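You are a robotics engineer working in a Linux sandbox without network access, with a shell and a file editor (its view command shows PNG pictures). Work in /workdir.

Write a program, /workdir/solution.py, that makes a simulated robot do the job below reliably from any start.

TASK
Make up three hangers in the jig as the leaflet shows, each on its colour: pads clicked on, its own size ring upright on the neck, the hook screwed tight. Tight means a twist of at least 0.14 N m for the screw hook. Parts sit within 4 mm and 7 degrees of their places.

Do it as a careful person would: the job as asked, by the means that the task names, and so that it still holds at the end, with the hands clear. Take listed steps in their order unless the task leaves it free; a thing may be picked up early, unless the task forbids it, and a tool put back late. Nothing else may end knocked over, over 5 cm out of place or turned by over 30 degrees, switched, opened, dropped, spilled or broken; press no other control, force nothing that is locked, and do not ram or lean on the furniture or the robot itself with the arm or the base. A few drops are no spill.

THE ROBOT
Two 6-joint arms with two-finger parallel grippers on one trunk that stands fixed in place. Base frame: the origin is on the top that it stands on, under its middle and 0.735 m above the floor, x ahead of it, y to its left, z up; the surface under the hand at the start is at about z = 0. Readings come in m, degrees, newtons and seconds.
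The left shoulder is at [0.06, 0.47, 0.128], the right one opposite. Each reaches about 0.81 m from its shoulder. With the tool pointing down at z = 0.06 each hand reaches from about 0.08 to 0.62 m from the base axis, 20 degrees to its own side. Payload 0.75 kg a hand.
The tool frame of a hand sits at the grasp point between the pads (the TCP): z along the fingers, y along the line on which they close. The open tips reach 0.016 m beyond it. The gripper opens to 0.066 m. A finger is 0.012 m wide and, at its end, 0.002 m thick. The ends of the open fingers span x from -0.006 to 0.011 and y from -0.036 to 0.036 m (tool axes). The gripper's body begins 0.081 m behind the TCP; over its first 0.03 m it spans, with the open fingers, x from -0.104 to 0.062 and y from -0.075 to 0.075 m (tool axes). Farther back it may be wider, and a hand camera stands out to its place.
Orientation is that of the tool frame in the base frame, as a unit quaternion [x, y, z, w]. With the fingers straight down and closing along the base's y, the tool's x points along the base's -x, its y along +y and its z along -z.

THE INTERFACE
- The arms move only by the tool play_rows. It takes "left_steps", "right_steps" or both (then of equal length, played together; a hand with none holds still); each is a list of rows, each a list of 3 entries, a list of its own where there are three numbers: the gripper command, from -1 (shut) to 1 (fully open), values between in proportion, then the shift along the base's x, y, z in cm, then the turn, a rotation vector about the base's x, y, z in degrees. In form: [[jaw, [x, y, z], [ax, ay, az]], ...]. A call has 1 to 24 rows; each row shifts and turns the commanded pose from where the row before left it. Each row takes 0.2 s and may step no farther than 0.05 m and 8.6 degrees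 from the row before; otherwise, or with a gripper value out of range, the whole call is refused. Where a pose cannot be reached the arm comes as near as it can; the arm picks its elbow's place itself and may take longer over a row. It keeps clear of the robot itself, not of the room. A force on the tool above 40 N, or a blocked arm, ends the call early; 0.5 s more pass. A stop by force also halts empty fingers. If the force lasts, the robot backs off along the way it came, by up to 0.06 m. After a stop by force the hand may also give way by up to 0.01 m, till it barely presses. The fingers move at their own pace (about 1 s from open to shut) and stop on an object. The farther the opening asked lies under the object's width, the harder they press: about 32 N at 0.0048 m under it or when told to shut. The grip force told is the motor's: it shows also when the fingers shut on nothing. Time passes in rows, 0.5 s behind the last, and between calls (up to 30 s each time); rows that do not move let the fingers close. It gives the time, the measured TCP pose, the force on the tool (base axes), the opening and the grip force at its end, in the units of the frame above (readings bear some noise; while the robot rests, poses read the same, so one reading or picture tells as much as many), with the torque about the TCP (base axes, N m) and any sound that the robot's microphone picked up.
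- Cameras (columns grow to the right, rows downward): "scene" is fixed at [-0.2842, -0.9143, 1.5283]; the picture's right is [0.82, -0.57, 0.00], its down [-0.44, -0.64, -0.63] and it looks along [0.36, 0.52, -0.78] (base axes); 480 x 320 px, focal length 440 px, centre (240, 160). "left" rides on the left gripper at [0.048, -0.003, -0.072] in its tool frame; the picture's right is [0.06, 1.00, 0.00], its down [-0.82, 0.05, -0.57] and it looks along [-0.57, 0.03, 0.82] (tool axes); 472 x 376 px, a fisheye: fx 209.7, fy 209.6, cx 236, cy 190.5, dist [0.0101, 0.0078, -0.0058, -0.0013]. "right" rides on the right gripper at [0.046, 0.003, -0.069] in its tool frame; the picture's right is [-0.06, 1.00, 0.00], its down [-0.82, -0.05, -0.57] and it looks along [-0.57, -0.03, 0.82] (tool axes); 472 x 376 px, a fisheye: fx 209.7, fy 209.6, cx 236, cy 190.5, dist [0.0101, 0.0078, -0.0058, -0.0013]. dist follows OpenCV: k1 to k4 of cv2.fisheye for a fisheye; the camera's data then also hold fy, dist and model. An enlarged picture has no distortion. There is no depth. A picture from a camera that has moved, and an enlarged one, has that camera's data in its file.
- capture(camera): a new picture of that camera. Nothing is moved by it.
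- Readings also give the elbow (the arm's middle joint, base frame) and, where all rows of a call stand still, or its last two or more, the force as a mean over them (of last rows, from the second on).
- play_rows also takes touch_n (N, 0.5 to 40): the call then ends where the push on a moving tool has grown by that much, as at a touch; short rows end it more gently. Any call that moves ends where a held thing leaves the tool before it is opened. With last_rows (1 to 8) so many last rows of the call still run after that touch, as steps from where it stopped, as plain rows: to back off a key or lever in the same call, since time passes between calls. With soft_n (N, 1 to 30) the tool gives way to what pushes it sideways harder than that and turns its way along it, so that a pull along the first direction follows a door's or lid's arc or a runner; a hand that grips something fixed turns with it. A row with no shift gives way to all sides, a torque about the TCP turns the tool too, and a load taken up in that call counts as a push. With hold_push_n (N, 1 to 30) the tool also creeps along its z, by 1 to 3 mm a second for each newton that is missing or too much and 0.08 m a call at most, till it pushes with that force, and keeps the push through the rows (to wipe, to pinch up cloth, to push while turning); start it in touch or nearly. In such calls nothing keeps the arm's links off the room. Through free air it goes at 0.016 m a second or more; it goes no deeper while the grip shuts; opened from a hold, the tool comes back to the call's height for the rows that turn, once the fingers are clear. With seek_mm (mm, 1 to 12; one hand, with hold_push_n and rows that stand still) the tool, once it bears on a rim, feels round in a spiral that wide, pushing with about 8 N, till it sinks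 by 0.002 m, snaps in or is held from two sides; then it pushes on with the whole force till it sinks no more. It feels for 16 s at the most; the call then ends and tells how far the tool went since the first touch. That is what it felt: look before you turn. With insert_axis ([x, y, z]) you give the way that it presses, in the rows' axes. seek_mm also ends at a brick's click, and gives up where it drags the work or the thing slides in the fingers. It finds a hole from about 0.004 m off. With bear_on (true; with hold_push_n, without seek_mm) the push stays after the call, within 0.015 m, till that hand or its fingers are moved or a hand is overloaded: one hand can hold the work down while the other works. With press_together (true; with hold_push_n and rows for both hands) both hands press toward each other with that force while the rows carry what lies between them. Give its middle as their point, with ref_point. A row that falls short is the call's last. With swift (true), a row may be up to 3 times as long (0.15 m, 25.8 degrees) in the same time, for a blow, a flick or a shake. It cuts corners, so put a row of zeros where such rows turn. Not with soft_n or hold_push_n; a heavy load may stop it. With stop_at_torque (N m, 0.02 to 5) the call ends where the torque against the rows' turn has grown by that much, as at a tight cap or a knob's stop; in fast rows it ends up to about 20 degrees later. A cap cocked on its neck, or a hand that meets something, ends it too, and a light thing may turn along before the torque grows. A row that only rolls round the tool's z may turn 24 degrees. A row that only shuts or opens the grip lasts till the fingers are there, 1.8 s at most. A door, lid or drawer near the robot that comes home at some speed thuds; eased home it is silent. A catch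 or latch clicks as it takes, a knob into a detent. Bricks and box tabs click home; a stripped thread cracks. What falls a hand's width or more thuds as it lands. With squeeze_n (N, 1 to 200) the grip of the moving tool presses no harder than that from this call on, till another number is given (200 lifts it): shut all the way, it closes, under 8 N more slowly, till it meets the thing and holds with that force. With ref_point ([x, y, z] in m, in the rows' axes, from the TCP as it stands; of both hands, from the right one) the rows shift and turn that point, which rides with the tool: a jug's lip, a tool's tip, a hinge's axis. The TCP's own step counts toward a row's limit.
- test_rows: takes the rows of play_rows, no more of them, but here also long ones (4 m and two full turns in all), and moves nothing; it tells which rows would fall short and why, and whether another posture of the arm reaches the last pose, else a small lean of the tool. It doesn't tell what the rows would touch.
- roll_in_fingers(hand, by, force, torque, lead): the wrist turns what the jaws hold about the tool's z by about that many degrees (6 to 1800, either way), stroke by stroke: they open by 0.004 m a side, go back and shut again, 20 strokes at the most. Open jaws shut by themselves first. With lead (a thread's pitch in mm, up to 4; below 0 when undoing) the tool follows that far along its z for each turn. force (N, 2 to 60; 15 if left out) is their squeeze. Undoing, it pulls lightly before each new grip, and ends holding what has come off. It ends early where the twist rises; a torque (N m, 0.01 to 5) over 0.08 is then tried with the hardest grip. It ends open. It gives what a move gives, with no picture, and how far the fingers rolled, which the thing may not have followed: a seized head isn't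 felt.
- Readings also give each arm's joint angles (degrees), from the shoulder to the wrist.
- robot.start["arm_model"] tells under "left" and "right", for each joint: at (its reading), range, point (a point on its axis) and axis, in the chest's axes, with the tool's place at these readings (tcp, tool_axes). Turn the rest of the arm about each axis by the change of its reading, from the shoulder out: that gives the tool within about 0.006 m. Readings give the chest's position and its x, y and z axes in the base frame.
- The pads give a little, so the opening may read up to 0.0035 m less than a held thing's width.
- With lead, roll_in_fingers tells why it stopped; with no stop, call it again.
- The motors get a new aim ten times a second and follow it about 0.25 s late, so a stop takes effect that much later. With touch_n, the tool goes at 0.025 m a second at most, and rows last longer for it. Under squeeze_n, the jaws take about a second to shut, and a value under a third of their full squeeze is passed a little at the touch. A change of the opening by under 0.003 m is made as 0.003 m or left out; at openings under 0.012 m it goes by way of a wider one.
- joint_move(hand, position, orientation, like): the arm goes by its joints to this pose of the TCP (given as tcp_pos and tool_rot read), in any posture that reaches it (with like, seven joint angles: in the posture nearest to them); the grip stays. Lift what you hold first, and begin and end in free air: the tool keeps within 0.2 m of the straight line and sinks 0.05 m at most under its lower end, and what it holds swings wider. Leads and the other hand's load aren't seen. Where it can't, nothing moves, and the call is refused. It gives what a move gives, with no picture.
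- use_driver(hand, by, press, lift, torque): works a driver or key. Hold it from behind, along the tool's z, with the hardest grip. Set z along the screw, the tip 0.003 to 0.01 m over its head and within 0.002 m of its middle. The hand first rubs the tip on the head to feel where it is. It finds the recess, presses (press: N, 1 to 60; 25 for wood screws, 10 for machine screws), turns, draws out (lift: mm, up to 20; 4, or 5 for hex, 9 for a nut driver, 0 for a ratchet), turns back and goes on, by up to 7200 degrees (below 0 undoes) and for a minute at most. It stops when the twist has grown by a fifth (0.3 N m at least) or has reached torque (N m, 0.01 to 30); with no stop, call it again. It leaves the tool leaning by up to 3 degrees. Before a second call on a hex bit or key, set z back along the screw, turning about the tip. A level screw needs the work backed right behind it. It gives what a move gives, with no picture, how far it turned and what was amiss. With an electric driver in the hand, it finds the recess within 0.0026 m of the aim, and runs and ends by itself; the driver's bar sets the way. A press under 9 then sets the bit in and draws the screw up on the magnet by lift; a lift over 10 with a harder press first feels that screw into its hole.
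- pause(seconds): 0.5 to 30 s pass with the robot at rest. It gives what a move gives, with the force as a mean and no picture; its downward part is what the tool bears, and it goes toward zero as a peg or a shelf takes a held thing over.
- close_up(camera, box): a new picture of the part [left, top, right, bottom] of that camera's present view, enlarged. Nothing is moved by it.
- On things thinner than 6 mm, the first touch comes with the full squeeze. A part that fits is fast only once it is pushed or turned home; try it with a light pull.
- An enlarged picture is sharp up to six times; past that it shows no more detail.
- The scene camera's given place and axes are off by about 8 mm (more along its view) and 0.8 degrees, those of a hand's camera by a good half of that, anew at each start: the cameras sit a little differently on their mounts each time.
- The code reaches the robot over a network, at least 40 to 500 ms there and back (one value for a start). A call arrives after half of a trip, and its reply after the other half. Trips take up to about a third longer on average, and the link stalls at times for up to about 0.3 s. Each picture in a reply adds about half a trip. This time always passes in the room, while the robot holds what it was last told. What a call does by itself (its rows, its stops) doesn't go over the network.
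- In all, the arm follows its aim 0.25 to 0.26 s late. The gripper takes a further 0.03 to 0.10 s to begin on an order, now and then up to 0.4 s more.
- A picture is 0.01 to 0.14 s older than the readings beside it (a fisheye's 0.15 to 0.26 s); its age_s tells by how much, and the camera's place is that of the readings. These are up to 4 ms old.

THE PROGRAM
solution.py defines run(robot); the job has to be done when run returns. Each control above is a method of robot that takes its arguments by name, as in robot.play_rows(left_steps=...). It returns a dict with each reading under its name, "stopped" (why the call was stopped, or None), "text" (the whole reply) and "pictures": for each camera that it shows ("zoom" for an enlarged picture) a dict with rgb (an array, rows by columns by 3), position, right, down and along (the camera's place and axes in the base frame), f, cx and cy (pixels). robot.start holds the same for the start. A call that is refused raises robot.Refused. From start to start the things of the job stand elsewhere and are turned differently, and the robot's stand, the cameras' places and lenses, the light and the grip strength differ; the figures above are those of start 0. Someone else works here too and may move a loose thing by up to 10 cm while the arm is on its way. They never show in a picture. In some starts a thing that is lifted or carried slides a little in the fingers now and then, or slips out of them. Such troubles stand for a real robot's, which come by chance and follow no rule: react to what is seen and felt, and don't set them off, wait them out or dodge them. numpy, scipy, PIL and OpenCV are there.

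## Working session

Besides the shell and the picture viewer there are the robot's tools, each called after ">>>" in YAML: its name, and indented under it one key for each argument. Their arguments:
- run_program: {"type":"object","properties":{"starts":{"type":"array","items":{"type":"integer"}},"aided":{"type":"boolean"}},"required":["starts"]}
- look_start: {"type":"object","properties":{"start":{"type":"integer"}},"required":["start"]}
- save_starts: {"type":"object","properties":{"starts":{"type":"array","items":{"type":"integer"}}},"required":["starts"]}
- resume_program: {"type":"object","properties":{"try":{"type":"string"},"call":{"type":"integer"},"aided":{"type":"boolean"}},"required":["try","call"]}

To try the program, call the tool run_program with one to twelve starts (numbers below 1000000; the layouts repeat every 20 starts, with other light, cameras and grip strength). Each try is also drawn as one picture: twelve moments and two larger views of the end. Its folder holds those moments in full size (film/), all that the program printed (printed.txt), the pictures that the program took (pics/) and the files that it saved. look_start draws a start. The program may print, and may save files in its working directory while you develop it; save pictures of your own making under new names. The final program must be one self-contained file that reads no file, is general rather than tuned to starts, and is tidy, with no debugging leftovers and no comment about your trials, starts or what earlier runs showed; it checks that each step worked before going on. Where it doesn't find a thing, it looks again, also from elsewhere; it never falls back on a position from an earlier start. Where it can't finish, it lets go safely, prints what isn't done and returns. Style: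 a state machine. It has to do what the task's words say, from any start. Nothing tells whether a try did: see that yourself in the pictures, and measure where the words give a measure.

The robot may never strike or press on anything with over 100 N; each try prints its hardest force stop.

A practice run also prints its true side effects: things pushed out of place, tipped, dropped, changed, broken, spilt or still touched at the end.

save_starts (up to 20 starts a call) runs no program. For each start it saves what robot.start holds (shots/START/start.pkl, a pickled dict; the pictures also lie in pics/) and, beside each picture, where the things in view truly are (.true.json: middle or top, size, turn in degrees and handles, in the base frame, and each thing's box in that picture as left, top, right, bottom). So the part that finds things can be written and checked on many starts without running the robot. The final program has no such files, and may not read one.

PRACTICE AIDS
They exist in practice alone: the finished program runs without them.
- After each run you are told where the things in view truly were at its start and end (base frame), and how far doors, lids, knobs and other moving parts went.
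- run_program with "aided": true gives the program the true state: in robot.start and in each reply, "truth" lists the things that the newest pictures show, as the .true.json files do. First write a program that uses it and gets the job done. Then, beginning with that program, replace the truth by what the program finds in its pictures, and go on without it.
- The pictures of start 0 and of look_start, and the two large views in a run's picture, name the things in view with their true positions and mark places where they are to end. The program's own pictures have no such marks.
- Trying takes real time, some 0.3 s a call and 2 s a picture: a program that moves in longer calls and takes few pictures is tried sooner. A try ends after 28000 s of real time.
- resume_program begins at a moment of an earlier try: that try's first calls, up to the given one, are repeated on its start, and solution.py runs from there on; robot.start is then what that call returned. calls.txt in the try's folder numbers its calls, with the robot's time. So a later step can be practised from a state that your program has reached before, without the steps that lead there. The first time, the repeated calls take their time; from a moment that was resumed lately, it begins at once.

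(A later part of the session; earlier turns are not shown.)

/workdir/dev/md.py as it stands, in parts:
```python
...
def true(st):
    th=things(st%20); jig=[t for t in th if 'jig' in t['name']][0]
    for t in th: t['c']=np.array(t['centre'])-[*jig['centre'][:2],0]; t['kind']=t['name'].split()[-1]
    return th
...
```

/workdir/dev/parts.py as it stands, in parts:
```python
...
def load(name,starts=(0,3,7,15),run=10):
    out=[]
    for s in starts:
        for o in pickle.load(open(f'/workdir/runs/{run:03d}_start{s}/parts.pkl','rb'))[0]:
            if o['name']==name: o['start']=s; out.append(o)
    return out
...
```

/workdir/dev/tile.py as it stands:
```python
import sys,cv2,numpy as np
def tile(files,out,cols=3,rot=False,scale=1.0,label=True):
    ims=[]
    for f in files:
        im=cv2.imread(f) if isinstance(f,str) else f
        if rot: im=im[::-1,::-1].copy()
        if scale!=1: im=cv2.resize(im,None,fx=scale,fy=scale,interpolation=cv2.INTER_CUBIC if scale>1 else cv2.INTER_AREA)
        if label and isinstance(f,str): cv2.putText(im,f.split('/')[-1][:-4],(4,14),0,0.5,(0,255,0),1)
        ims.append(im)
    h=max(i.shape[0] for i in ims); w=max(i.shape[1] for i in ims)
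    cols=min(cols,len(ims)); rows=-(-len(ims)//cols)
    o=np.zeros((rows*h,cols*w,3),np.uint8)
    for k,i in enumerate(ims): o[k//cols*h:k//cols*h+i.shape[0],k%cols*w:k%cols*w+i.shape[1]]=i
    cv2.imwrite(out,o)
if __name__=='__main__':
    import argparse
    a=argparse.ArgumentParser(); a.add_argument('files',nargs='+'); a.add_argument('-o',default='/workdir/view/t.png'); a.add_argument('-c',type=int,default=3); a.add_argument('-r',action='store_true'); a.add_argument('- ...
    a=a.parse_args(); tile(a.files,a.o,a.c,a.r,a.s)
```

```bash
cd /workdir; cat src/k_job.py
```

```text
from j_plan import *  # DEV


# ---------------------------------------------------------------------------------------------
# The job
# ---------------------------------------------------------------------------------------------

NAMES = {YELLOW: "yellow", RED: "red", BLUE: "blue"}
THREAD_DEPTH, THREAD_PITCH = 6 * MM, 1 * MM
TWIST = 0.32
SURVEY_SPOTS = [(0, 330), (0, 200), (-110, -60), (110, -60), (110, -220), (-110, -220), (-110, -380), (110, -380),
                (-170, 90), (120, 90), (-130, 440), (110, 440), (-230, -150), (-200, 260)]
DITHER = np.array([(0, 0), (0, 0), (1, 0), (-0.5, 0.9), (-0.5, -0.9), (0, 0), (-1, 0), (0.5, 0.9), (0.5, -0.9)]) * MM

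# Heights over a seat, in mm: where the way in starts, where it aims, and under which the part has entered.
ENTRIES = {"hanger": (18, -2.5, 5), "pad": (15, -1, 6), "ring": (24, 8.5, 12.5), "hook": (26, 3.5, 9.6)}


class Seat:
    """Where one part belongs. holder is the seat of the hanger that carries it."""

    def __init__(self, name, kind, colour, offset, holder=None):
        self.name, self.kind, self.colour, self.offset = name, kind, colour, offset
        self.holder = holder or self
        self.part = None
        self.fast = self.done = False
        self.setbacks = 0

    @property
    def place(self):
        return self.offset if self.holder is self else self.holder.part.place @ self.offset

    def misfit(self, place):
        """How far, and by how many degrees, a part at that pose is off the seat."""
        if self.kind in (RING_KIND, HOOK_KIND):
            return norm((place - self.place)[:3, 3]), angle(place[:3, 2], self.place[:3, 2])
        return min((gap(self.place @ twin, place) for twin in self.kind.twins), key=lambda off: off[1])


def make_seats():
    seats = []
    for colour, k in PATCHES.items():
        name = f"{NAMES[colour]} hanger"
        hanger = Seat(name, HANGER_KIND, colour, pose(np.array([k * PITCH, 0, PLATE_TOP]) * MM, turn(Z * 90)))
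        seats += [hanger, Seat(f"ring of the {name}", RING_KIND, colour, pose(Z * COLLAR_TOP * MM), hanger),
                  Seat(f"hook of the {name}", HOOK_KIND, ANY, pose(Z * NECK_TOP * MM), hanger)]
        seats += [Seat(f"a pad of the {name}", PAD_KIND, ANY,
                       pose(np.array([end * PEG_AT, 0, ARM_TOP - CHANNEL_TOP]) * MM), hanger) for end in (-1, 1)]
    return seats


class Job:
    """The state machine. Each state is a method that returns the next one, or raises Trouble."""

    def __init__(self, robot):
        self.link = Link(robot)
        self.arms = [Arm(self.link, side) for side in SHOULDERS]
        self.seats = make_seats()
        self.scene = self.arm = self.seat = self.move = self.held = self.lost_at = None
        self.troubles = self.inspections = 0

    def run(self, state):
        while state:
            try:
                state = state()
            except Trouble as trouble:
                print(f"{state.__name__}: {trouble}")
                self.troubles += 1
                if self.seat:
                    self.seat.setbacks += 1
                state = None if state == self.finish else self.recover if self.troubles < 40 else self.finish
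        undone = [seat.name for seat in self.seats if not seat.done]
        print("Not done: " + ", ".join(undone) if undone else "All three hangers are made up.")

    # Things that several states do

    def room(self, *without):
        """What is in the way, with an allowance for parts that are yet to be found."""
        room = self.scene.room(*without)
        if any(kind is HANGER_KIND for kind, _ in self.scene.missing()):
            room.heights = np.maximum(room.heights, 0.11)
        return room

    def use(self, arm):
        """Parks the arm that is at work, if it is the other one."""
        if self.arm not in (arm, None):
            self.arm.travel(self.room(), park(self.arm))
        self.arm = arm

    def watch(self, spot, distance, slant=0, side=None):
        """Brings the handier camera to bear on a spot. Tells whether either could be."""
        room = self.room()
        options = [(*arm.viewpoint(room, spot, distance, slant, side), arm) for arm in self.arms]
        cost, joints, arm = min(options, key=lambda option: option[0] + (option[2] is not self.arm))
        if np.isfinite(cost):
            self.use(arm)
            arm.travel(room, joints)
            arm.grip(WIDE)
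        return np.isfinite(cost)

    def overview(self):
        view = self.arm.look()
        self.arm.take_bearings(view, self.scene.items())
        return view

    def close_view(self, part):
        return self.arm.look(None if part.kind is HANGER_KIND else put(part.place, part.kind.hull))

    def forget(self, part):
        self.scene.parts.remove(part)
        self.lost_at = part.centre
        for seat in self.seats:
            if seat.part is part:
                seat.part, seat.done = None, False

    def loose(self):
        return [part for part in self.scene.parts if not any(seat.part is part for seat in self.seats)]

    def riders(self, holder):
        return [seat.part for seat in self.seats if seat.holder is holder is not seat and seat.part]

    def place_hanger(self, holder, place):
        motion = place @ inv(holder.part.place)
        for part in [holder.part, *self.riders(holder)]:
            part.place = tidy(motion @ part.place)

    def follow_hanger(self, holder, view):
        """Fits a hanger within the play that it has in the jig. Tells whether the view shows it there."""
        hanger = holder.part
        upright = min(holder.place @ hanger.kind.twins, key=lambda place: gap(place, hanger.place)[1])
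        fit = Fit([view], [(hanger.shape, np.eye(4))], upright, np.array([0.8 * MM, 0.5 * MM, 0.1 * MM, 5, 0.05, 0.2]),
                  (14, 7, 4, 3), self.scene.items(hanger))
        if fit.share > 0.55 and fit.count > 30:
            self.place_hanger(holder, fit.pivot)
            return True
        return False

    def feel_grip(self):
        if abs(self.arm.width - self.move.width) > 4.5 * MM:
            raise Trouble(f"the {self.move.part.kind.name} is not in the fingers")

    def look_in_hand(self):
        """Notes how the part sits in the fingers."""
        part = self.move.part
        self.feel_grip()
        part.place = self.arm.tool @ self.held
        view = self.close_view(part)
        if not self.scene.match(view, part, [part.place], 2 * MM, 4, 3 * MM).good:
            axis = view.tool[:3, 1]
            slid = [about(put(view.tool, TIP), turn(axis * tilt)) @ part.place for tilt in range(-30, 31, 10)]
            self.scene.match(view, part, slid, 4 * MM, 8, 6 * MM)
        self.held = inv(view.tool) @ part.place

    def let_go(self):
        arm = self.arm
        arm.grip(min(arm.width + 0.012, WIDE))
        self.held = None
        arm.slide(backed(arm.tool, APPROACH))

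    # States: getting to know the place

    def calibrate(self):
        for arm in self.arms:
            calibrate_camera(arm)
        for arm in self.arms:
            calibrate_joints(arm)
            arm.follow([park(arm)])
        self.scene = Scene(self.arms)
        return self.survey

    def survey(self):
        """Looks over the table, again and again from other places, till no part is missing."""
        spots = [np.array([x, y, BOARD_TOP]) * MM for x, y in SURVEY_SPOTS]
        if self.lost_at is not None:
            spots = sorted([self.lost_at * (X + Y) + Z * BOARD_TOP * MM, *spots],
                           key=lambda spot: norm(spot - self.lost_at))
        for distance, slant, offset in ((0.28, 0, (0, 0, 0)), (0.24, 24, (0.04, 0.07, 0)), (0.3, 30, (-0.04, -0.06, 0))):
            for spot in spots:
                if not self.scene.missing():
                    return self.choose
                if self.watch(spot + offset, distance, slant):
                    self.scene.search(self.arm, spot + offset)
        return self.choose

    def read_ring(self):
        """Reads the lettering of a ring, which tells its top from its bottom."""
        ring = self.move.part
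        standing = abs(ring.place[2, 2]) > 0.6
        for side in (None, 0, 120, 240, 60, 180, 300):
            if self.watch(ring.centre, 0.18, 48 if standing else 0 if side is None else 24, side):
                self.overview()
                view = self.close_view(ring)
                if not self.scene.match(view, ring, [ring.place], 3 * MM, 8, 5 * MM, True).good:
                    self.forget(ring)
                    return self.survey
                self.scene.read_top(view, ring)
                if ring.top_known:
                    return self.choose
        ring.top_known = True
        return self.choose

    def choose(self):
        """Takes the next step of the leaflet: hangers, then pads, then rings, then hooks."""
        seats = [seat for seat in self.seats
                 if not seat.done and seat.setbacks < 8 and (seat.holder is seat or seat.holder.part)]
        if not seats:
            return self.inspect
        self.seat = seat = min(seats, key=lambda seat: (KINDS.index(seat.kind), -round(seat.place[1, 3], 1),
                                                        -seat.place[0, 3]))
        if seat.part:
            return self.check
        parts = [part for part in self.loose() if part.kind is seat.kind and part.colour == seat.colour]
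        if not parts:
            seat.setbacks += 3
            return self.survey
        goals, extras = seat.place[None], [0]
        if seat.kind is HOOK_KIND:
            yaws = range(0, 180, 15)
            goals = np.array([lifted(seat.place, THREAD_DEPTH) @ spin(Z * yaw) for yaw in yaws])
            extras = [4 * bool(yaw) for yaw in yaws]
        self.move = plan_move(self.arms, self.scene, parts, goals, extras) or self.clearing(parts)
        seat.setbacks += 0.5
        return self.approach if self.move.part.top_known else self.read_ring

    def clearing(self, parts):
        """A move that takes a loose part away from those that cannot be got at."""
        for other in self.loose():
            if other not in parts and min(norm(other.centre - part.centre) for part in parts) < 0.09:
                move = plan_move(self.arms, self.scene, [other], np.zeros((0, 4, 4)), [])
                if move:
                    return move
        self.forget(parts[0])
        raise Trouble(f"there is no way to fetch the {self.seat.name}")

    # States: fetching a part

    def approach(self):
        move, part, arm = self.move, self.move.part, self.move.arm
        self.use(arm)
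        arm.opening = min(move.width + 0.014, WIDE)
        arm.travel(self.room(), arm.kinematics.joints(backed(part.place @ move.grip, APPROACH + 5 * MM)))
        expected, view = part.place, self.overview()
        view = view if part.kind is HANGER_KIND else self.close_view(part)
        if not self.scene.match(view, part, [part.place], 3 * MM, 6, 5 * MM, True).good:
            self.forget(part)
            return self.survey
        tool = lifted(part.place @ move.grip, 1.5 * MM)
        if gap(expected, part.place)[0] > 8 * MM or np.isinf(strain(arm, self.scene.room(part), tool, move.width)):
            return self.choose
        return self.grasp

    def grasp(self):
        move, part, arm = self.move, self.move.part, self.arm
        tool = part.place @ move.grip
        if not (arm.slide(backed(tool, 0.012)) and arm.slide(tool, 0.004)):
            raise Trouble("the fingers ran into something")
        arm.pinch()
        self.feel_grip()
        self.held = inv(arm.tool) @ part.place
        arm.slide(lifted(arm.tool, APPROACH))
        self.look_in_hand()
        return self.carry

    def carry(self):
        """Brings the part over its goal, and looks at both."""
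        move, part, arm = self.move, self.move.part, self.arm
        room = self.scene.room(part)
        goals = move.goal @ part.kind.twins
        costs = strain(arm, room, lifted(goals, 3 * MM) @ inv(self.held), move.width)
        if np.isinf(costs.min()):
            raise Trouble("the grip does not suit the goal")
        move.goal = goals[np.argmin(costs)]
        arm.travel(room, arm.kinematics.joints(lifted(move.goal, 0.03) @ inv(self.held)),
                   put(self.held, part.kind.points))
        return self.insert if move.final else self.put_down

    def put_down(self):
        part, arm = self.move.part, self.arm
        self.look_in_hand()
        tool = self.move.goal @ inv(self.held)
        arm.slide(lifted(tool, 0.012))
        arm.slide(lifted(tool, -1 * MM), 0.004)
        self.feel_grip()
        part.place = self.move.goal
        self.let_go()
        return self.choose

    # States: fitting it

    def sight_seat(self):
        """Looks at the seat and at the part in the hand. Returns the tool pose that joins them."""
        seat, part = self.seat, self.move.part
        part.place = self.arm.tool @ self.held
        view = self.overview()
        self.look_in_hand()
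        if seat.holder is not seat:
            self.follow_hanger(seat.holder, view)
        yaw = heading((inv(seat.place) @ self.move.goal)[:3, 0])
        return seat.place @ spin(Z * yaw) @ inv(self.held)

    def insert(self):
        """Dips the part towards its seat, each time a little elsewhere, till it enters."""
        seat, part, arm = self.seat, self.move.part, self.arm
        start, aim, entered = np.multiply(ENTRIES[part.kind.name], MM)
        for attempt in range(36):
            if attempt % 6 == 0:
                home = self.sight_seat()
                axis = seat.place[:3, 2]
            offset = np.append(DITHER[attempt % len(DITHER)], 0) * (1 + attempt // 18)
            arm.slide(pose(offset + axis * start) @ home)
            arm.slide(pose(offset + axis * aim) @ home, 0.004)
            self.feel_grip()
            if (put(arm.tool, self.held[:3, 3]) - seat.place[:3, 3]) @ axis < entered:
                break
            arm.slide(pose(axis * (start + 8 * MM)) @ home)
            arm.anchor()
        else:
            raise Trouble(f"the {part.kind.name} does not enter")
        self.link.sounds.clear()
        if part.kind is RING_KIND:
            arm.slide(pose(axis * 1.5 * MM) @ home, 0.004)
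        elif part.kind is PAD_KIND:
            arm.shift(-axis * 5 * MM)
            arm.play([arm.neutral])
        part.place = home @ self.held
        if part.kind is HOOK_KIND:
            part.place = pose(axis * THREAD_DEPTH) @ part.place
        seat.part, seat.fast = part, part.kind in (HANGER_KIND, RING_KIND) or self.link.heard("snap")
        self.let_go()
        return self.check

    def sight_part(self):
        """Finds the part on its seat, from where the arm is or else from other places."""
        seat, part = self.seat, self.seat.part
        for side in (None, 180, 120, 240, 0):
            if side is not None and not self.watch(part.centre, 0.22, 48 if part.kind is HOOK_KIND else 24, side):
                continue
            view = self.overview()
            if part.kind is HANGER_KIND:
                if self.follow_hanger(seat, view):
                    return True
                continue
            self.follow_hanger(seat.holder, view)
            view = self.close_view(part)
            places = [part.place @ spin(Z * yaw) for yaw in range(0, 360, 20 if part.kind is HOOK_KIND else 360)]
            if self.scene.match(view, part, places, 2 * MM, (2, 2, 8), 5 * MM).good:
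                return True
        return False

    def check(self):
        """Sees how the part sits, and what is left to do about it."""
        seat, part = self.seat, self.seat.part
        if not self.sight_part() or seat.misfit(part.place)[0] > 10 * MM:
            self.forget(part)
            raise Trouble(f"the {seat.name} is not where it was put")
        if angle(seat.holder.part.place[:3, 2], Z) > 2.5 and seat.setbacks < 6:
            return self.straighten
        if not seat.fast:
            return self.press if part.kind is PAD_KIND else self.screw
        distance, degrees = seat.misfit(part.place)
        if distance > 3.5 * MM or degrees > 6.5:
            seat.fast = part.kind is HANGER_KIND
            if part.kind is RING_KIND:
                seat.part = None
            raise Trouble(f"the {seat.name} is off by {distance / MM:.1f} mm and {degrees:.0f} degrees")
        seat.done = True
        return self.choose

    def press(self):
        """Presses a pad home with the shut fingertips."""
        seat, pad = self.seat, self.seat.part
        room = self.room()
        top = put(seat.place, Z * (PAD_TOP + 5) * MM)
        tools = np.array([pose(top, pointing(yaw, lean)) @ pose(-TIP)
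                          for yaw in range(0, 360, 15) for lean in (0, 8, 16, 24)])
        tools = lifted(tools, 4 * MM)
        costs = np.array([strain(arm, room, tools, 0) + (arm is not self.arm) for arm in self.arms])
        costs += np.array([np.abs(arm.kinematics.joints(tools) - arm.joints).max(1) / 300 for arm in self.arms])
        if np.isinf(costs.min()):
            raise Trouble("the pad is out of reach")
        arm, tool = np.unravel_index(np.argmin(costs), costs.shape)
        arm, tool = self.arms[arm], tools[tool]
        self.use(arm)
        arm.travel(room, arm.kinematics.joints(lifted(tool, 0.025)))
        arm.grip(0.003)
        arm.slide(tool, 0.006)
        self.link.sounds.clear()
        idle = arm.reading("ft_force")[2]
        for _ in range(20):
            if not arm.shift(-Z * 6 * MM) or self.link.heard("snap") or arm.reading("ft_force")[2] - idle > 36:
                break
        seat.fast = self.link.heard("snap")
        arm.slide(lifted(tool, 0.035))
        arm.aim_known = False
        if not seat.fast:
            raise Trouble("the pad did not click")
        arm.grip(0.045)
        pad.place = min(seat.place @ pad.kind.twins, key=lambda place: gap(place, pad.place)[1])
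        return self.check

    def screw(self):
        """Turns a hook by its loop, half a turn at a time, till the twist has risen."""
        seat, hook = self.seat, self.seat.part
        room = self.scene.room(hook)
        arm = min(self.arms, key=lambda arm: crown(arm, room, hook)[0] + 8 * (arm is not self.arm))
        self.use(arm)
        arm.opening = 0.025
        yaw, height = heading((inv(seat.place) @ hook.place)[:3, 0]), put(inv(seat.place), hook.place[:3, 3])[2]
        for stroke in range(17):
            hook.place = seat.place @ pose(Z * max(height, 0), turn(Z * yaw))
            if seat.fast:
                self.watch(hook.centre, 0.22, 48, heading(hook.place[:3, 1] * -np.sign(hook.place[0, 1])))
                return self.check
            tool = crown(arm, room, hook)[1]
            if tool is None:
                raise Trouble("the hook is out of reach")
            if stroke == 0:
                arm.travel(self.room(), arm.kinematics.joints(lifted(tool, 0.03)))
                self.follow_hanger(seat.holder, self.overview())
            arm.follow([arm.kinematics.joints(lifted(tool, 0.025))])
            arm.slide(tool, 0.006)
            arm.grip(0.005)
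            before = arm.joints[5]
            seat.fast = arm.twist(min(188, JOINT_HIGH[5] - before), TWIST)
            turned = arm.joints[5] - before - 8
            across = heading(inv(seat.place)[:3, :3] @ arm.tool[:3, 1]) + 90 + 5
            turned -= wrap(across - (yaw - turned), 180)
            yaw, height = yaw - turned, height - THREAD_PITCH * turned / 360
            arm.grip(0.025)
            arm.slide(lifted(arm.tool, 0.025))
            arm.anchor()
        raise Trouble("the hook does not get tight")

    def straighten(self):
        """Takes a hanger that leans in the jig by its arch, and sets it upright."""
        holder = self.seat.holder
        hanger, kind = holder.part, HANGER_KIND
        self.seat.setbacks += 1
        upright = min(holder.place @ kind.twins, key=lambda place: gap(place, hanger.place)[1])
        costs = grip_costs(self.arms, self.scene.room(hanger), kind, np.array([upright, hanger.place])).sum(0)
        costs = costs + 10 * kind.costs + [[arm is not self.arm] for arm in self.arms]
        if np.isinf(costs.min()):
            raise Trouble("the hanger cannot be got at")
        arm, grip = np.unravel_index(np.argmin(costs), costs.shape)
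        arm, grip = self.arms[arm], kind.grips[grip]
        self.use(arm)
        arm.opening = 0.03
        arm.travel(self.room(), arm.kinematics.joints(backed(hanger.place @ grip, APPROACH)))
        self.follow_hanger(holder, self.overview())
        arm.slide(blend(hanger.place, upright, 0.5) @ grip, 0.006)
        arm.slide(upright @ grip, 0.002)
        arm.pinch()
        arm.slide(lifted(upright @ grip, -2 * MM), 0.002)
        self.place_hanger(holder, upright)
        self.let_go()
        return self.check

    # States: mishaps, and the end

    def recover(self):
        """Frees the hand. What it holds is set down; what it has lost is looked for."""
        if self.scene is None:
            return self.calibrate if self.troubles < 3 else self.finish
        arm = self.arm
        if arm is None:
            return self.choose
        if self.held is not None and abs(arm.width - self.move.width) < 4.5 * MM:
            return self.unload
        if self.held is not None:
            self.move.part.place = arm.tool @ self.held
            self.forget(self.move.part)
            self.held = None
        arm.grip(min(max(arm.opening, arm.width + 0.012), WIDE))
        arm.withdraw(self.room())
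        return self.survey if self.scene.missing() and self.lost_at is not None else self.choose

    def unload(self):
        """Finds the part in the hand a place to rest; failing that, lowers it where it is."""
        move, part, arm = self.move, self.move.part, self.arm
        room = self.scene.room(part)
        arm.withdraw(room)
        rests = rest_places(room, self.scene.ground, part.kind, len(REST_SPOTS))
        costs = strain(arm, room, lifted(rests[:, None] @ part.kind.twins, 3 * MM) @ inv(self.held), move.width)
        if np.isfinite(costs).any() and move.unloadings < 2:
            move.unloadings += 1
            move.goal, move.final = rests[np.argmin(costs.min(1))], False
            return self.carry
        self.lay_down()
        self.forget(part)
        return self.survey

    def lay_down(self):
        arm, part = self.arm, self.move.part
        drop = self.scene.room(part).headroom(arm.tool, put(self.held, part.kind.points), 0)
        arm.follow(arm.line(arm.tool, lifted(arm.tool, -float(drop))), touch_n=12)
        part.place = arm.tool @ self.held
        self.let_go()

    def inspect(self):
        """Makes sure that no hanger has been left leaning."""
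        self.inspections += 1
        holders = [seat for seat in self.seats if seat.holder is seat and seat.done]
        for holder in holders * (self.inspections < 4):
            if self.watch(put(holder.place, Z * 0.03), 0.3) and self.follow_hanger(holder, self.overview()):
                holder.done = angle(holder.part.place[:3, 2], Z) < 3
        return self.finish if all(holder.done for holder in holders) else self.choose

    def finish(self):
        if self.held is not None:
            self.lay_down()
        if self.arm:
            self.arm.withdraw(self.room())
            self.use(None)


def run(robot):
    job = Job(robot)
    job.run(job.calibrate)
```

```bash
cd /workdir; cat src/e_kinematics.py dev/harness.py dev/md.py dev/tv.py dev/truth.py
```

```text
from d_parts import *  # DEV


# ---------------------------------------------------------------------------------------------
# Kinematics. The world frame is the jig's: its origin lies on the table under the jig's middle.
# ---------------------------------------------------------------------------------------------

SHOULDERS = {"left": np.array([0.06, 0.47, 0.128]), "right": np.array([0.06, -0.47, 0.128])}
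UPPER_ARM, FOREARM, WRIST = np.array([0.05955, 0, 0.3]), 0.3, 0.1997
JOINT_LOW = np.array([-120, -70, 27, -140, 12, -169])
JOINT_HIGH = np.array([120, 66, 150, 140, 121, 169])
DOWNWARD = np.diag([-1.0, 1.0, -1.0])


def hinge(axis, degrees):
    """Rotation matrices about the y (1) or z (2) axis."""
    radians = np.radians(degrees)
    a, b = (axis + 1) % 3, (axis + 2) % 3
    result = np.zeros(np.shape(radians) + (3, 3))
    result[..., axis, axis] = 1
    result[..., a, a] = result[..., b, b] = np.cos(radians)
    result[..., b, a] = np.sin(radians)
    result[..., a, b] = -np.sin(radians)
    return result


def links(joints):
    """The elbow, the wrist and the tool's pose, from the shoulder."""
    q = np.moveaxis(joints, -1, 0)
    waist = hinge(2, q[0])
    forearm = waist @ hinge(1, q[1] + q[2])
    elbow = waist @ hinge(1, q[1]) @ UPPER_ARM
    wrist = elbow + FOREARM * forearm[..., 2]
    tool = np.zeros(q.shape[1:] + (4, 4))
    tool[..., :3, :3] = forearm @ hinge(2, q[3]) @ hinge(1, q[4]) @ hinge(2, q[5])
    tool[..., :3, 3] = wrist + WRIST * tool[..., :3, 2]
    tool[..., 3, 3] = 1
    return elbow, wrist, tool


def solve(tool):
    """Joint angles for tool poses that are given from the shoulder; out of reach the elbow is straight."""
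    wrist = tool[..., :3, 3] - WRIST * tool[..., :3, 2]
    upper, crook = norm(UPPER_ARM), math.atan2(UPPER_ARM[0], UPPER_ARM[2])
    bend = np.arccos(np.clip(((wrist ** 2).sum(-1) - upper ** 2 - FOREARM ** 2) / (2 * upper * FOREARM), -1, 1))
    waist = np.degrees(np.arctan2(wrist[..., 1], wrist[..., 0]))
    lift = np.degrees(np.arctan2(np.hypot(wrist[..., 0], wrist[..., 1]), wrist[..., 2]) - crook
                      - np.arctan2(FOREARM * np.sin(bend), upper + FOREARM * np.cos(bend)))
    elbow = np.degrees(bend + crook)
    rest = np.swapaxes(hinge(2, waist) @ hinge(1, lift + elbow), -1, -2) @ tool[..., :3, :3]
    return np.stack([waist, lift, elbow, np.degrees(np.arctan2(rest[..., 1, 2], rest[..., 0, 2])),
                     np.degrees(np.arccos(np.clip(rest[..., 2, 2], -1, 1))),
                     np.degrees(np.arctan2(rest[..., 2, 1], -rest[..., 2, 0]))], -1)


def leeway(joints):
    """How many degrees the joints keep from the ends of their working range."""
    return np.minimum(joints - JOINT_LOW, JOINT_HIGH - joints).min(-1)


def pointing(yaw=0.0, lean=0.0):
    """The tool pointing down, then leant towards where its camera looks, which is along yaw."""
    return turn(Z * yaw) @ turn(Y * -lean) @ DOWNWARD


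def differences(a, b):
    """Poses b as small shifts and turns (radians) in the axes of poses a."""
    back = np.swapaxes(a[..., :3, :3], -1, -2)
    shift = (back @ (b[..., :3, 3] - a[..., :3, 3])[..., None])[..., 0]
    return np.concatenate([shift, Rotation.from_matrix(back @ b[..., :3, :3]).as_rotvec()], -1)


class Kinematics:
    """Where the tool truly is at given joint readings, as learnt from pictures of the bench.

    The unknowns are the shoulder's pose, the zero of each joint and a small offset of the tool.
    """

    PRIOR = np.concatenate([[0.04, 0.04, 0.005], np.radians([0.6, 0.6, 5, 0.8, 0.8, 0.8, 3.5, 1.5, 4]),
                            [0.0015] * 3, np.radians([0.4] * 3)])
    SCATTER = np.concatenate([[0.4 * MM] * 3, np.radians([0.1] * 3)])

    def __init__(self, shoulder):
        self.origin = shoulder
        self.values = np.zeros(18)
        self.doubt = np.diag(self.PRIOR ** 2)
        self.sightings = []

    @property
    def shoulder(self):
        return self.origin @ nudge(self.values[:6])

    def tool(self, joints, values=None):
        values = self.values if values is None else values
        return self.origin @ nudge(values[:6]) @ links(joints + np.degrees(values[6:12]))[2] @ nudge(values[12:])

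    def joints(self, tools):
        return solve(inv(self.shoulder) @ tools @ inv(nudge(self.values[12:]))) - np.degrees(self.values[6:12])

    def slopes(self, joints):
        now = self.tool(joints)
        return np.stack([differences(now, self.tool(joints, self.values + step))
                         for step in np.eye(18) * 1e-6], -1) * 1e6

    def spread(self, joints):
        """The doubt of the tool's pose, along (m) and about (degrees) its own axes."""
        slopes = self.slopes(joints)
        sigma = np.sqrt(np.diag(slopes @ self.doubt @ slopes.T) + self.SCATTER ** 2)
        return np.concatenate([sigma[:3], np.degrees(sigma[3:])])

    def learn(self, joints, tool, doubt):
        self.sightings.append((joints, tool, np.linalg.inv(doubt + np.diag(self.SCATTER ** 2))))
        joints, tools, weights = map(np.array, zip(*self.sightings))
        for attempt in range(4 if len(joints) < 12 else 2):
            misses, slopes = differences(self.tool(joints), tools), self.slopes(joints)
            surprise = np.einsum("ni,nij,nj->n", misses, weights, misses)
            trust = 1 / (1 + surprise / 20) if attempt or len(joints) >= 12 else np.ones(len(joints))
            weighted = np.swapaxes(slopes, 1, 2) @ (weights * trust[:, None, None])
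            self.doubt = np.linalg.inv((weighted @ slopes).sum(0) + np.diag(self.PRIOR ** -2.0))
            self.values = self.values + self.doubt @ (
                (weighted @ misses[..., None]).sum(0)[:, 0] - self.values / self.PRIOR ** 2)


# ---------------------------------------------------------------------------------------------
# Keeping clear of things
# ---------------------------------------------------------------------------------------------

def crate(low, high, spacing):
    """Points all over a box, in m, from sizes in mm."""
    axes = [np.linspace(a, b, math.ceil((b - a) / spacing) + 1) for a, b in zip(low, high)]
    points = np.stack(np.meshgrid(*axes), -1).reshape(-1, 3)
    return points[(np.isclose(points, low) | np.isclose(points, high)).any(1)] * MM


def finger_points():
    """Points on the finger that lies towards +y, from its inner face at the tip."""
    sections = np.array([(16, -1.5, 8.5, 0, 1.6), (-30, -18, 17.5, 4.6, 22), (-55, -29, 34, 6, 30),
                         (-81, -24, 22, 6, 30)])
    rows = []
    for z in (16, 12, 8, 3, -2, -8, -14, -21, -29, -37, -46, -55, -66):
        low, high, inner, outer = (np.interp(-z, -sections[:, 0], sections[:, n]) for n in range(1, 5))
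        rows += [(x, y, z) for x in np.linspace(low, high, math.ceil((high - low) / 9) + 1)
                 for y in np.linspace(inner, outer, math.ceil((outer - inner) / 9) + 1)]
    return np.array(rows) * MM


FINGER_POINTS = finger_points()
BODY_POINTS = np.vstack([crate((-23, -75, -108), (23, 75, -81), 16), crate((-34, -30, -135), (34, 30, -85), 20),
                         crate((-104, -23, -135), (-50, 23, -84), 18), crate((42, -10, -88), (62, 10, -66), 22)])


class Room:
    """The height of everything that stands on the table."""

    CELL = 2 * MM
    CORNER = np.array([-0.5, -0.76])
    SIZE = (500, 760)

    def __init__(self, items, ground=None):
        self.heights = np.zeros(self.SIZE, np.float32) if ground is None else ground.heights.copy()
        self.widened = {}
        for shape, place in items:
            for lump in shape.lumps:
                self.stamp(lump, place)

    def cells(self, points):
        cells = np.rint((points[..., :2] - self.CORNER) / self.CELL).astype(int)
        return cells[..., 0].clip(0, self.SIZE[0] - 1), cells[..., 1].clip(0, self.SIZE[1] - 1)

    def stamp(self, lump, place):
        window = tuple(slice(max(c.min() - 1, 0), c.max() + 2) for c in self.cells(put(place, lump.points)))
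        x, y = (self.CORNER[n] + np.arange(self.SIZE[n])[window[n]] * self.CELL for n in (0, 1))
        normals = lump.planes[:, :3] @ place[:3, :3].T
        room = normals @ place[:3, 3] - lump.planes[:, 3] + np.hypot(normals[:, 0], normals[:, 1]) * self.CELL / 2
        rise = np.where(np.abs(normals[:, 2]) < 1e-6, 1e-6, normals[:, 2])
        levels = (room - x[:, None, None] * normals[:, 0] - y[:, None] * normals[:, 1]) / rise
        top = np.minimum(levels[..., rise > 0].min(-1), put(place, lump.points)[:, 2].max())
        solid = top >= levels[..., rise < 0].max(-1)
        self.heights[window] = np.maximum(self.heights[window], np.where(solid, top, 0))

    def level(self, points, radius=0.0):
        """The greatest height within a radius of each point."""
        cells = round(radius / self.CELL)
        if cells not in self.widened:
            form = cv2.MORPH_ELLIPSE if 1 < cells < 8 else cv2.MORPH_RECT
            self.widened[cells] = cv2.dilate(self.heights, cv2.getStructuringElement(form, (2 * cells + 1,) * 2))
        return self.widened[cells][self.cells(points)]

    def headroom(self, tools, points, radius):
        """How far points that ride on each pose stay above things."""
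        spots = points @ np.swapaxes(tools[..., :3, :3], -1, -2) + tools[..., None, :3, 3]
        return (spots[..., 2] - self.level(spots, radius)).min(-1)

    def admits(self, tools, opening, margin, under=None):
        """Whether the hand is clear at each pose: by margin to the sides, by under below the fingers."""
        finger = FINGER_POINTS + Y * opening / 2
        under = margin if under is None else under
        return ((self.headroom(tools, np.vstack([finger, finger * [1, -1, 1]]), margin) > under)
                & (self.headroom(tools, BODY_POINTS, margin + 7 * MM) > margin + 2 * MM))
"""Runs the job with a trace, overlays and checkpoints."""
import sys,pickle,os,time,functools,copyreg; sys.path[:0]=['/workdir/dev']
import shutil,glob
if os.path.basename(os.getcwd())[:3].isdigit() and not os.path.exists('src'): shutil.copytree('/workdir/src','src',ignore=shutil.ignore_patterns('__pycache__'))
sys.path.insert(0,'/workdir/src')
import k_job,i_find,f_arm,j_plan,h_kinds
from k_job import *
from lib import Log
from vis import draw
np.set_printoptions(suppress=True,linewidth=200,precision=1)
SHAPES=[BENCH,SURROUNDINGS,STAND,*FINGERS.values(),*HANGERS.values(),*RINGS.values(),PAD,HOOK,*KINDS]
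class P(pickle.Pickler):
    def persistent_id(s,o):
        if isinstance(o,(Shape,Kind)):
            for n,x in enumerate(SHAPES):
                if x is o: return n
        if isinstance(o,Log): return -1
class U(pickle.Unpickler):
    def persistent_load(s,n): return SHAPES[n] if n>=0 else None
Room.__getstate__=lambda s:dict(heights=s.heights.astype(np.float32),widened={})
import gzip
def dump(job,name):
    with gzip.open(name,'wb',1) as f: P(f).dump(job)
def undump(name): return U(gzip.open(name)).load()
TR=[None]; JOB=[None]; N=[0]
def tr(*a):
    if TR[0]: print(*a,file=TR[0],flush=True)
def fmt(T): return '%s %s'%(np.round(T[:3,3]*1e3,1),np.round(turn_of(T)).astype(int))
def snap(view,items,name,text):
    N[0]+=1; os.makedirs('v',exist_ok=True)
    cv2.imwrite(f'v/{N[0]:03d}_{name}.jpg',draw(view,items,1,200/np.percentile(view.rgb,98),pitch=7,text=text)); return N[0]
_match=Scene.match
def match(s,view,part,places,*a):
    if TR[0]: os.makedirs('m',exist_ok=True); dump((view,part,list(places),a,[p for p in s.parts if p is not part],sys._getframe(1).f_code.co_name),f'm/{N[0]+1:03d}.gz')
    f=_match(s,view,part,places,*a)
    n=snap(view,[(part.shape,f.place)],part.kind.name,'%.2f'%f.score)
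    d=gap(places[0],f.place)
    tr('    v%d %s %s %.2f/%d at %s tilt %.0f moved %.1f/%.0f'%(n,part.kind.name,'ok' if f.good else 'NO',f.score,f.count,np.round(put(f.place,part.kind.middle)*1e3,1),angle(f.place[:3,2],Z),d[0]*1e3,d[1])); return f
Scene.match=match
_ls=i_find.lettering_sense
def ls(view,ring):
    r=_ls(view,ring); tr('      letters',r); return r
i_find.lettering_sense=ls
_fh=Job.follow_hanger
def fh(s,holder,view):
    r=_fh(s,holder,view); n=snap(view,[(holder.part.shape,holder.part.place)],'follow','')
    tr('    v%d follow'%n,r,np.round(holder.part.place[:3,3]*1e3,1),'lean %.1f'%angle(holder.part.place[:3,2],Z)); return r
Job.follow_hanger=fh
_tb=Arm.take_bearings
def tb(s,view,*a,**k):
    before=s.tool; r=_tb(s,view,*a,**k)
    if JOB[0] and JOB[0].scene and (not r or gap(before,s.tool)[0]>.0006): tr('    bearings',r,'%.1f'%(gap(before,s.tool)[0]*1e3))
    return r
Arm.take_bearings=tb
_call=Link.call
def call(s,control,**kw):
    r=_call(s,control,**kw)
    if 'time' in r:
        ex=[x[:120] for x in r['text'].splitlines() if x.startswith(('heard','stopped')) or 'out of reach' in x]
        if ex: tr('    !',s.robot.n,*ex)
    return r
Link.call=call
_fg=Job.feel_grip
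def fg(s):
    if sys._getframe(1).f_code.co_name=='insert':
        tr('    peck',np.round((put(s.arm.tool,s.held[:3,3])-s.seat.place[:3,3])*1e3,1),s.arm.reading('ft_force'),s.arm.width)
    _fg(s)
Job.feel_grip=fg
_tw=Arm.twist
def tw(s,*a):
    q=s.joints[5]; r=_tw(s,*a); tr('    twist %.0f>%.0f'%(q,s.joints[5]),r,s.width); return r
Arm.twist=tw
_sh=Arm.shift
def sh(s,*a,**k):
    r=_sh(s,*a,**k); tr('    shift',np.round(put(s.tool,TIP)*1e3,1),s.reading('ft_force')); return r
Arm.shift=sh
STATES='calibrate survey read_ring choose approach grasp carry put_down insert check press screw straighten recover unload inspect finish'.split()
STOP=[lambda job,name:False]
def wrapped(name):
    f=getattr(Job,name)
    @functools.wraps(f)
    def g(s):
        rb=s.link.robot
        if name not in('calibrate','grasp','carry','approach'): dump(s,f'ck/{rb.n:04d}_{name}.gz')
        if STOP[0](s,name): tr('STOP',rb.n); return None
        tr('%d t%.0f %s'%(rb.n,s.link.readings['time'],name)); t=time.process_time()
        try: r=f(s)
        except Trouble as e: tr('  TROUBLE',e); raise
        if name=='choose' and r.__name__ in('approach','read_ring'):
            m=s.move; tr('  >',s.seat.name,m.arm.side,'cost %.1f'%m.cost,'final' if m.final else 'rest %s'%fmt(m.goal),'from',np.round(m.part.centre*1e3),'lean %.0f'%angle((m.part.place@m.grip)[:3,2],-Z),'cpu %.0f'%(time.process_time()-t))
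        return r
    setattr(Job,name,g)
for n in STATES: wrapped(n)
def go(robot,ck=None,state=None,stop=None):
    os.makedirs('ck',exist_ok=True); TR[0]=open('trace.txt','w')
    if stop: STOP[0]=stop
    rb=Log(robot)
    if ck:
        run,n=ck; f=sorted(glob.glob(f'/workdir/runs/{run}/ck/{n:04d}_{state or "*"}.gz'),key=os.path.getmtime)[0]
        job=undump(f); job.link.robot=rb; rb.n=n; state=f.split('_',2)[-1][:-3]
    else: job=Job(rb); state='calibrate'
    JOB[0]=job; sys.stdout=TR[0]; job.run(getattr(job,state)); dump(job,'ck/end.gz')
    tr('END t%.0f'%job.link.readings['time'],'calls',rb.n,'cpu %.0f'%time.process_time(),'troubles',job.troubles)
from harness import *
from truth import things
from tile import tile
Scene.match=harness_match=__import__('harness')._match
def cases(pattern,kind,callers=None):
    for f in sorted(glob.glob(f'/workdir/runs/{pattern}/m/*.gz')):
        n=f[-6:-3]; d=f.rsplit('/',2)[0]
        if not os.path.exists(f'{d}/v/{n}_{kind}.jpg'): continue
        view,part,places,a,others,caller=undump(f)
        if callers and caller not in callers: continue
        yield d.split('/')[-1]+':'+n,view,part,places,a,others,caller
def scene_for(others):
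    sc=Scene.__new__(Scene); sc.ground=GROUND; sc.parts=list(others); return sc
GROUND=Room([(BENCH,np.eye(4)),(SURROUNDINGS,np.eye(4))])
def true(st):
    th=things(st%20); jig=[t for t in th if 'jig' in t['name']][0]
    for t in th: t['c']=np.array(t['centre'])-[*jig['centre'][:2],0]; t['kind']=t['name'].split()[-1]
    return th
def stno(name): return int(name.split('start')[1].split(':')[0])
"""compact trace: tv.py RUN START [from-regex [lines]]"""
import sys,re
t=open(f'/workdir/runs/{int(sys.argv[1]):03d}_start{sys.argv[2]}/trace.txt').read()
if len(sys.argv)>3:
    m=re.search(sys.argv[3],t); t=t[t.rfind('\n',0,m.start())+1:]
out=[]
for l in t.splitlines():
    l=re.sub(r'\s+',' ',l).replace('[ ','[').replace(' ]',']').replace('. ',' ').replace('.]',']').strip()
    if re.match(r'\d+ t\d+ (grasp|carry|approach|insert|choose)$',l) or re.match(r'[a-z_]+: ',l): continue
    k=l.split()[0]
    if k=='peck': m=re.match(r'peck (\[.*?\]) \[.*, (.*?)\] (.*)',l); l='peck %sF%.0f'%(m[1],float(m[2]))
    if k=='shift': m=re.match(r'shift \[.* (.*?)\] \[.*, (.*?)\]',l); l='shift z%sF%.0f'%(m[1],float(m[2]))
    if k in('peck','shift','twist') and out and out[-1].startswith(k): out[-1]+=l[len(k):]; continue
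    l=re.sub(r'follow True \[.*?\]','follow',l).replace(' ok ',' ').replace('moved ','m').replace('tilt ','t').replace(' at ',' ')
    if k[0]=='v' and out and not out[-1].startswith('>'): out[-1]+='; '+l; continue
    out.append(l[:200])
print('\n'.join(out[:int(sys.argv[4]) if len(sys.argv)>4 else None]))
import json,pickle
def things(s):
    out={}
    for c in ['scene','left','right']:
        for t in json.load(open(f'/workdir/shots/{s}/pics/000_{c}.true.json'))['things']:
            out[(t['name'],tuple(t['centre']))]=t
    return sorted(out.values(),key=lambda t:t['name'].split()[-1]+t['name'])
if __name__=='__main__':
  for s in range(20):
    d=pickle.load(open(f'/workdir/shots/{s}/start.pkl','rb'))
    print('---',s,d['left_tcp_pos'],d['right_tcp_pos'],d['pictures']['scene']['position'],d['pictures']['scene']['f'])
    th=things(s)
    for k in ['jig','hanger','ring','pad','hook']:
        print('  ',k,' | '.join(f"{t['name'][0]} {t['centre'][0]*1000:.0f},{t['centre'][1]*1000:.0f},{t['centre'][2]*1000:.0f} y{t['yaw']:.0f} t{t['tilt']}" for t in th if t['name'].endswith(k)))
    print('  other',[t for t in th if t['name'].split()[-1] not in ['jig','hanger','ring','pad','hook']])
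```

```bash
cd /workdir; cat dev/pm.py; cat dev/t29.py; cat dev/vis.py; cat dev/tile.py; python3 dev/truth.py | sed -n 1,8p | cut -c1-400; python3 -c "
import json
for t in json.load(open('shots/0/pics/000_scene.true.json'))['things']:
    if 'pad' in t['name']: print(t); break
"
```

```text
from parts import *
from bundle import bundle,nudge as nd
XS=[0,13,22,31,42,55,66,74,82,90,136,140]
HP=dict(**{f't{i}':z for i,z in enumerate([72.5,72.5,70.5,65.5,56.5,44,34.5,29.5,27,26,26,22])},**{f'b{i}':z for i,z in enumerate([44.,44,43,38.5,30,19,9,3.5,0.8,0,0,4])},
        w0=5.,w1=5.5,w2=6.,w3=4.5,bev=1.,nr=7.5,ntop=88.,cr=10.,ctop=71.,cbot=66.5,hr=3.,px=114.,pr=3.3,ptop=33.,pch=1.,L=140.)
def hanger(colour,**p):
    s=Shape(1.5); xs=np.array(XS[:-1]+[p['L']],float); w=np.interp(XS,[13,55,90,136,140],[p['w0'],p['w1'],p['w2'],p['w2'],p['w3']]); e=p['bev']
    half=[[(x,y,z) for y,z in ((h-e,b),(h,b+e),(h,t-e),(h-e,t),(e-h,t),(-h,t-e),(-h,b+e),(e-h,b))] for x,h,t,b in zip(xs,w,[p[f't{i}'] for i in range(12)],[p[f'b{i}'] for i in range(12)])]
    loops=np.concatenate([np.array(half[:0:-1])*[-1,1,1],half[1:]])
    s.loft(loops,colour,60,solid=False)
    for a,b in zip(loops,loops[1:]): s.lump([a,b])
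    s.lathe([(p['cr'],p['cbot']),(p['cr'],p['ctop'])],ANY,spacing=.7)
    s.lathe([(p['nr'],p['ctop']-1),(p['nr'],p['ntop'])],ANY,spacing=.7)
    s.mark(circle(p['hr'],p['ntop'],16),DARK,.7)
    for k in (-1,1): s.lathe([(p['pr'],25),(p['pr'],p['ptop']-1.5),(p['pr']-p['pch'],p['ptop'])],ANY,(k*p['px'],0,0),16,spacing=.7)
    return s
PP=dict(a=22.,b=17.,n=4.,z1=12.,s2=.86,z2=18.3,s3=.5,z3=20.4,z4=21.,cw=6.75,ch=10.)
def pad(**p):
    s=Shape(1.); t=(np.arange(40)+.5)*2*np.pi/40; r=(np.abs(np.cos(t))**p['n']+np.abs(np.sin(t))**p['n'])**(-1/p['n'])
    plan=np.c_[p['a']*r*np.cos(t),p['b']*r*np.sin(t)]
    loops=np.array([np.c_[plan*k,0*t+z] for k,z in ((1,0),(1,p['z1']),(p['s2'],p['z2']),(p['s3'],p['z3']),(.1,p['z4']))])
    s.loft(loops,PALE,70,solid=False,spacing=2.5)
    s.samples=s.samples[(np.abs(s.samples[:,1])>6.9*MM)|(s.samples[:,2]>10.2*MM)]
    x=p['a']*(1-(p['cw']/p['b'])**p['n'])**(1/p['n'])
    for k in (-1,1):
        c=np.array([(k*x,-p['cw'],0),(k*x,-p['cw'],p['ch']),(k*(p['a']-.05),p['cw'],p['ch']),(k*x,p['cw'],0)]); c[2,0]=k*x
        s.edges(c[:-1],c[1:],np.tile(k*X,(3,1)),np.array([Y,-Z,-Y]),PALE,1,.8)
        side=plan[k*plan[:,1]>p['cw']]; side=np.vstack([side,[(x,k*p['cw']),(-x,k*p['cw'])]]); s.lump([np.c_[side,0*side[:,0]+z] for z in (0,11)])
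    l=loops.copy(); l[0,:,2]=p['ch']; s.lump(l)
    return s
RP=dict(ro=13.5,ri=8.,h=15.)
def ring(colour,**p):
    s=Shape(1.); prof=[(p['ri'],0),(p['ro'],0),(p['ro'],p['h']),(p['ri'],p['h']),(p['ri'],0)]
    s.lathe(prof,colour,solid=False); s.samples[np.hypot(*s.samples[:,:2].T)<10*MM,12]=ANY
    L=np.array([circle(r,z,32) for r,z in prof[:4]]); L=np.concatenate([L,L[:,:1]],1)
    for k in range(0,32,2): s.lump(L[:,k:k+3:2])
    return s
KP=dict(fd=4.7,w=2.1,k=22.,R=21.,cz=50.,cx=0.,a0=-42.,a1=207.,fr=10.,ft=3.,sr=3.,sl=12.,sc=1.)
def hook(**p):
    s=Shape(1.); a=np.radians(np.linspace(p['a0'],p['a1'],13))
    path=np.vstack([[(0,0,2),(0,0,p['k'])],np.c_[p['cx']+p['R']*np.cos(a),0*a,p['cz']+p['R']*np.sin(a)]])
    d=unit(np.diff(path,axis=0)); t=unit(np.vstack([d[:1],d[1:]+d[:-1],d[-1:]])); n=np.cross(Y,t); c=circle(p['w'],0,12)
    n/=np.r_[1,(t[1:]*d).sum(1)][:,None]
    loops=path[:,None]+c[:,:1]*n[:,None]+c[:,1:2]*Y
    s.loft(loops,METAL,179,solid=False,spacing=1.3)
    for u,v in zip(loops,loops[1:]): s.lump([u,v])
    s.lathe([(p['fr'],0),(p['fr'],p['ft']),(3,p['fd'])],METAL,spacing=.7)
    s.lathe([(p['sr']-p['sc'],-p['sl']),(p['sr'],1.5-p['sl']),(p['sr'],0.5)],METAL,sides=16,crease=179,spacing=.7)
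    return s
def group(obs,key,T,sig=(2,2,1,1,1,3),whole=False):
    vs=[o['zoom'] for o in obs if o['found']]; fr=[v.frame.copy() for v in vs]
    for v in vs: v.rs=2
    def f(x): return [(v,fr[i]@nd(x[6+6*i:12+6*i]),key,T@nd(x[:6]),[]) for i,v in enumerate(vs)]
    return dict(x=np.zeros(6+6*len(vs)),sigma=np.r_[sig,np.tile([.4,.4,.3,.12,.12,.1],len(vs))],obs=f)
def sheet(groups,S,name='../view/t.png',n=12,cols=4,scale=.8):
    ims=[]
    for g in groups:
        for v,fr,key,pl,_ in g['obs'](g['x']):
            v.frame=fr; ims.append(draw(v,[(S[key],pl)],1,200/np.percentile(v.rgb,98),pitch=5))
    tile(ims[:n],name,cols,scale=scale)
from md import *
data=[]
for name,view,part,places,a,others,caller in cases('032*','pad',('approach','examine','sight_part')):
    if stno(name)==9 and int(name[-3:])>79: continue
    sc=scene_for(others); f=sc.match(view,part,places,*a)
    if f.score<.6: continue
    c=part.centre; t=min([t for t in true(stno(name)) if t['kind']=='pad'],key=lambda t:norm((t['c']-c)[:2]))
    if caller=='sight_part':
        if c[2]>.0595: continue
        z=.0467
    elif norm((t['c']-c)[:2])<.01:
        if t['tilt']>1: continue
        z=float(GROUND.level(c)); z=.011 if z>.005 else 0
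    elif c[0]<-.2: z=0
    else: continue
    c=view.on_level(view.pixels(c),z+.01)
    data.append((name,view,pose((*c[:2],z),turn(Z*heading(part.place[:3,0]))),[(o.shape,o.place) for o in others if norm(o.centre-c)<.2],caller))
dump(data,'pads.gz'); print(len(data),[d[4][0] for d in data])
ims=[]
for name,view,place,near,caller in data[::3][:15]:
    f=Fit([view],[(PAD,np.eye(4))],place,np.array([.002,.002,.0002,.1,.1,3]),(12,6,3),near)
    sh=Shape(2); sh.samples=PAD.samples; sh.lumps=PAD.lumps; im=draw(view,[(sh,f.pivot)],1,200/np.percentile(view.rgb,98),text='%s %.2f'%(name[4:],f.share))
    for p in view.pixels(put(f.pivot,(pad_plan()*.8+Z*17.9)*MM)): cv2.circle(im,tuple(np.rint(p).astype(int)),1,(0,0,255),-1)
    ims.append(im)
tile(ims,'/workdir/view/t.png',5,False,.8)
import sys,json,glob,pickle; sys.path.insert(0,'/workdir/src')
from d_parts import *
from tile import tile
from lib import readlog,joints
np.set_printoptions(suppress=True,linewidth=200,precision=2)
def loadpic(f):
    p={k:np.array(v) if isinstance(v,list) else v for k,v in json.load(open(f[:-4]+'.json')).items()}
    p['rgb']=cv2.imread(f)[...,::-1].copy(); return p
COL={METAL:(0,255,0),ANY:(255,255,255),PALE:(0,255,0),DARK:(255,0,255),WOOD:(255,255,0),RED:(255,255,0),YELLOW:(255,0,0),BLUE:(0,255,255)}
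def draw(view,items,s=2,gain=1.,pitch=3,text=None,others=()):
    im=cv2.resize(np.clip(view.rgb[...,::-1]*float(gain),0,255).astype(np.uint8),None,fx=s,fy=s,interpolation=cv2.INTER_CUBIC)
    for n,(sh,pl) in enumerate(items):
        o=Outline(view,sh,pl,list(items[:n])+list(items[n+1:])+list(others),pitch)
        for p,c in zip(o.pixels,o.colour):
            cv2.circle(im,tuple(np.round(((p+0.5)*s-0.5)*16).astype(int)),8,COL[int(c)],-1,cv2.LINE_AA,4)
    if text: cv2.putText(im,text,(4,16),0,0.55,(0,255,0),1)
    return im
def logviews(run):
    """(index, side, View, last reading) for every picture of a logged run"""
    l=readlog(run); last=l[0][2]; out=[]
    for i,(name,kw,r,tag,_) in enumerate(l):
        if 'time' in r: last=r
        for c,p in r.get('pictures',{}).items():
            side=kw.get('camera',c)
            v=View(p); v.side=side; v.reading=last; v.index=i; v.zoom=c=='zoom'; v.tag=tag; v.truth=r.get('truth')
            out.append(v)
    return out
def tcp(r,side): return pose(r[side+'_tcp_pos'],Rotation.from_quat(r[side+'_tool_rot']).as_matrix())
import sys,cv2,numpy as np
def tile(files,out,cols=3,rot=False,scale=1.0,label=True):
    ims=[]
    for f in files:
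        im=cv2.imread(f) if isinstance(f,str) else f
        if rot: im=im[::-1,::-1].copy()
        if scale!=1: im=cv2.resize(im,None,fx=scale,fy=scale,interpolation=cv2.INTER_CUBIC if scale>1 else cv2.INTER_AREA)
        if label and isinstance(f,str): cv2.putText(im,f.split('/')[-1][:-4],(4,14),0,0.5,(0,255,0),1)
        ims.append(im)
    h=max(i.shape[0] for i in ims); w=max(i.shape[1] for i in ims)
    cols=min(cols,len(ims)); rows=-(-len(ims)//cols)
    o=np.zeros((rows*h,cols*w,3),np.uint8)
    for k,i in enumerate(ims): o[k//cols*h:k//cols*h+i.shape[0],k%cols*w:k%cols*w+i.shape[1]]=i
    cv2.imwrite(out,o)
if __name__=='__main__':
    import argparse
    a=argparse.ArgumentParser(); a.add_argument('files',nargs='+'); a.add_argument('-o',default='/workdir/view/t.png'); a.add_argument('-c',type=int,default=3); a.add_argument('-r',action='store_true'); a.add_argument('-s',type=float,default=1)
    a=a.parse_args(); tile(a.files,a.o,a.c,a.r,a.s)
--- 0 [0.281, 0.0629, 0.2724] [0.3243, -0.1385, 0.2572] [-0.2842 -0.9143  1.5283] 439.6
   jig h 370,90,27 y-90 t0
   hanger b 370,305,55 y0 t0 | r 417,445,55 y3 t0 | y 370,367,55 y0 t0
   ring b 363,-339,14 y-43 t36 | r 187,-49,13 y-85 t90 | y 404,-148,19 y-45 t0
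   pad s 429,-205,22 y100 t0 | s 547,-182,17 y72 t27 | s 308,-177,22 y-169 t0 | s 224,-117,22 y-175 t0 | s 245,-299,22 y39 t0 | s 196,14,19 y172 t24
   hook s 514,-2,17 y138 t97 | s 540,-325,7 y-13 t96 | s 469,-295,18 y-110 t96
  other []
--- 1 [0.3465, 0.0641, 0.2253] [0.2963, -0.295, 0.305] [-0.0606  0.5374  0.9996] 321.8
{'name': 'shoulder pad', 'centre': [0.429, -0.205, 0.022], 'size': [0.044, 0.034, 0.021], 'yaw': 100.0, 'tilt': 0, 'foot_top_z': [0.011, 0.032], 'box': [279, 197, 290, 208]}
```

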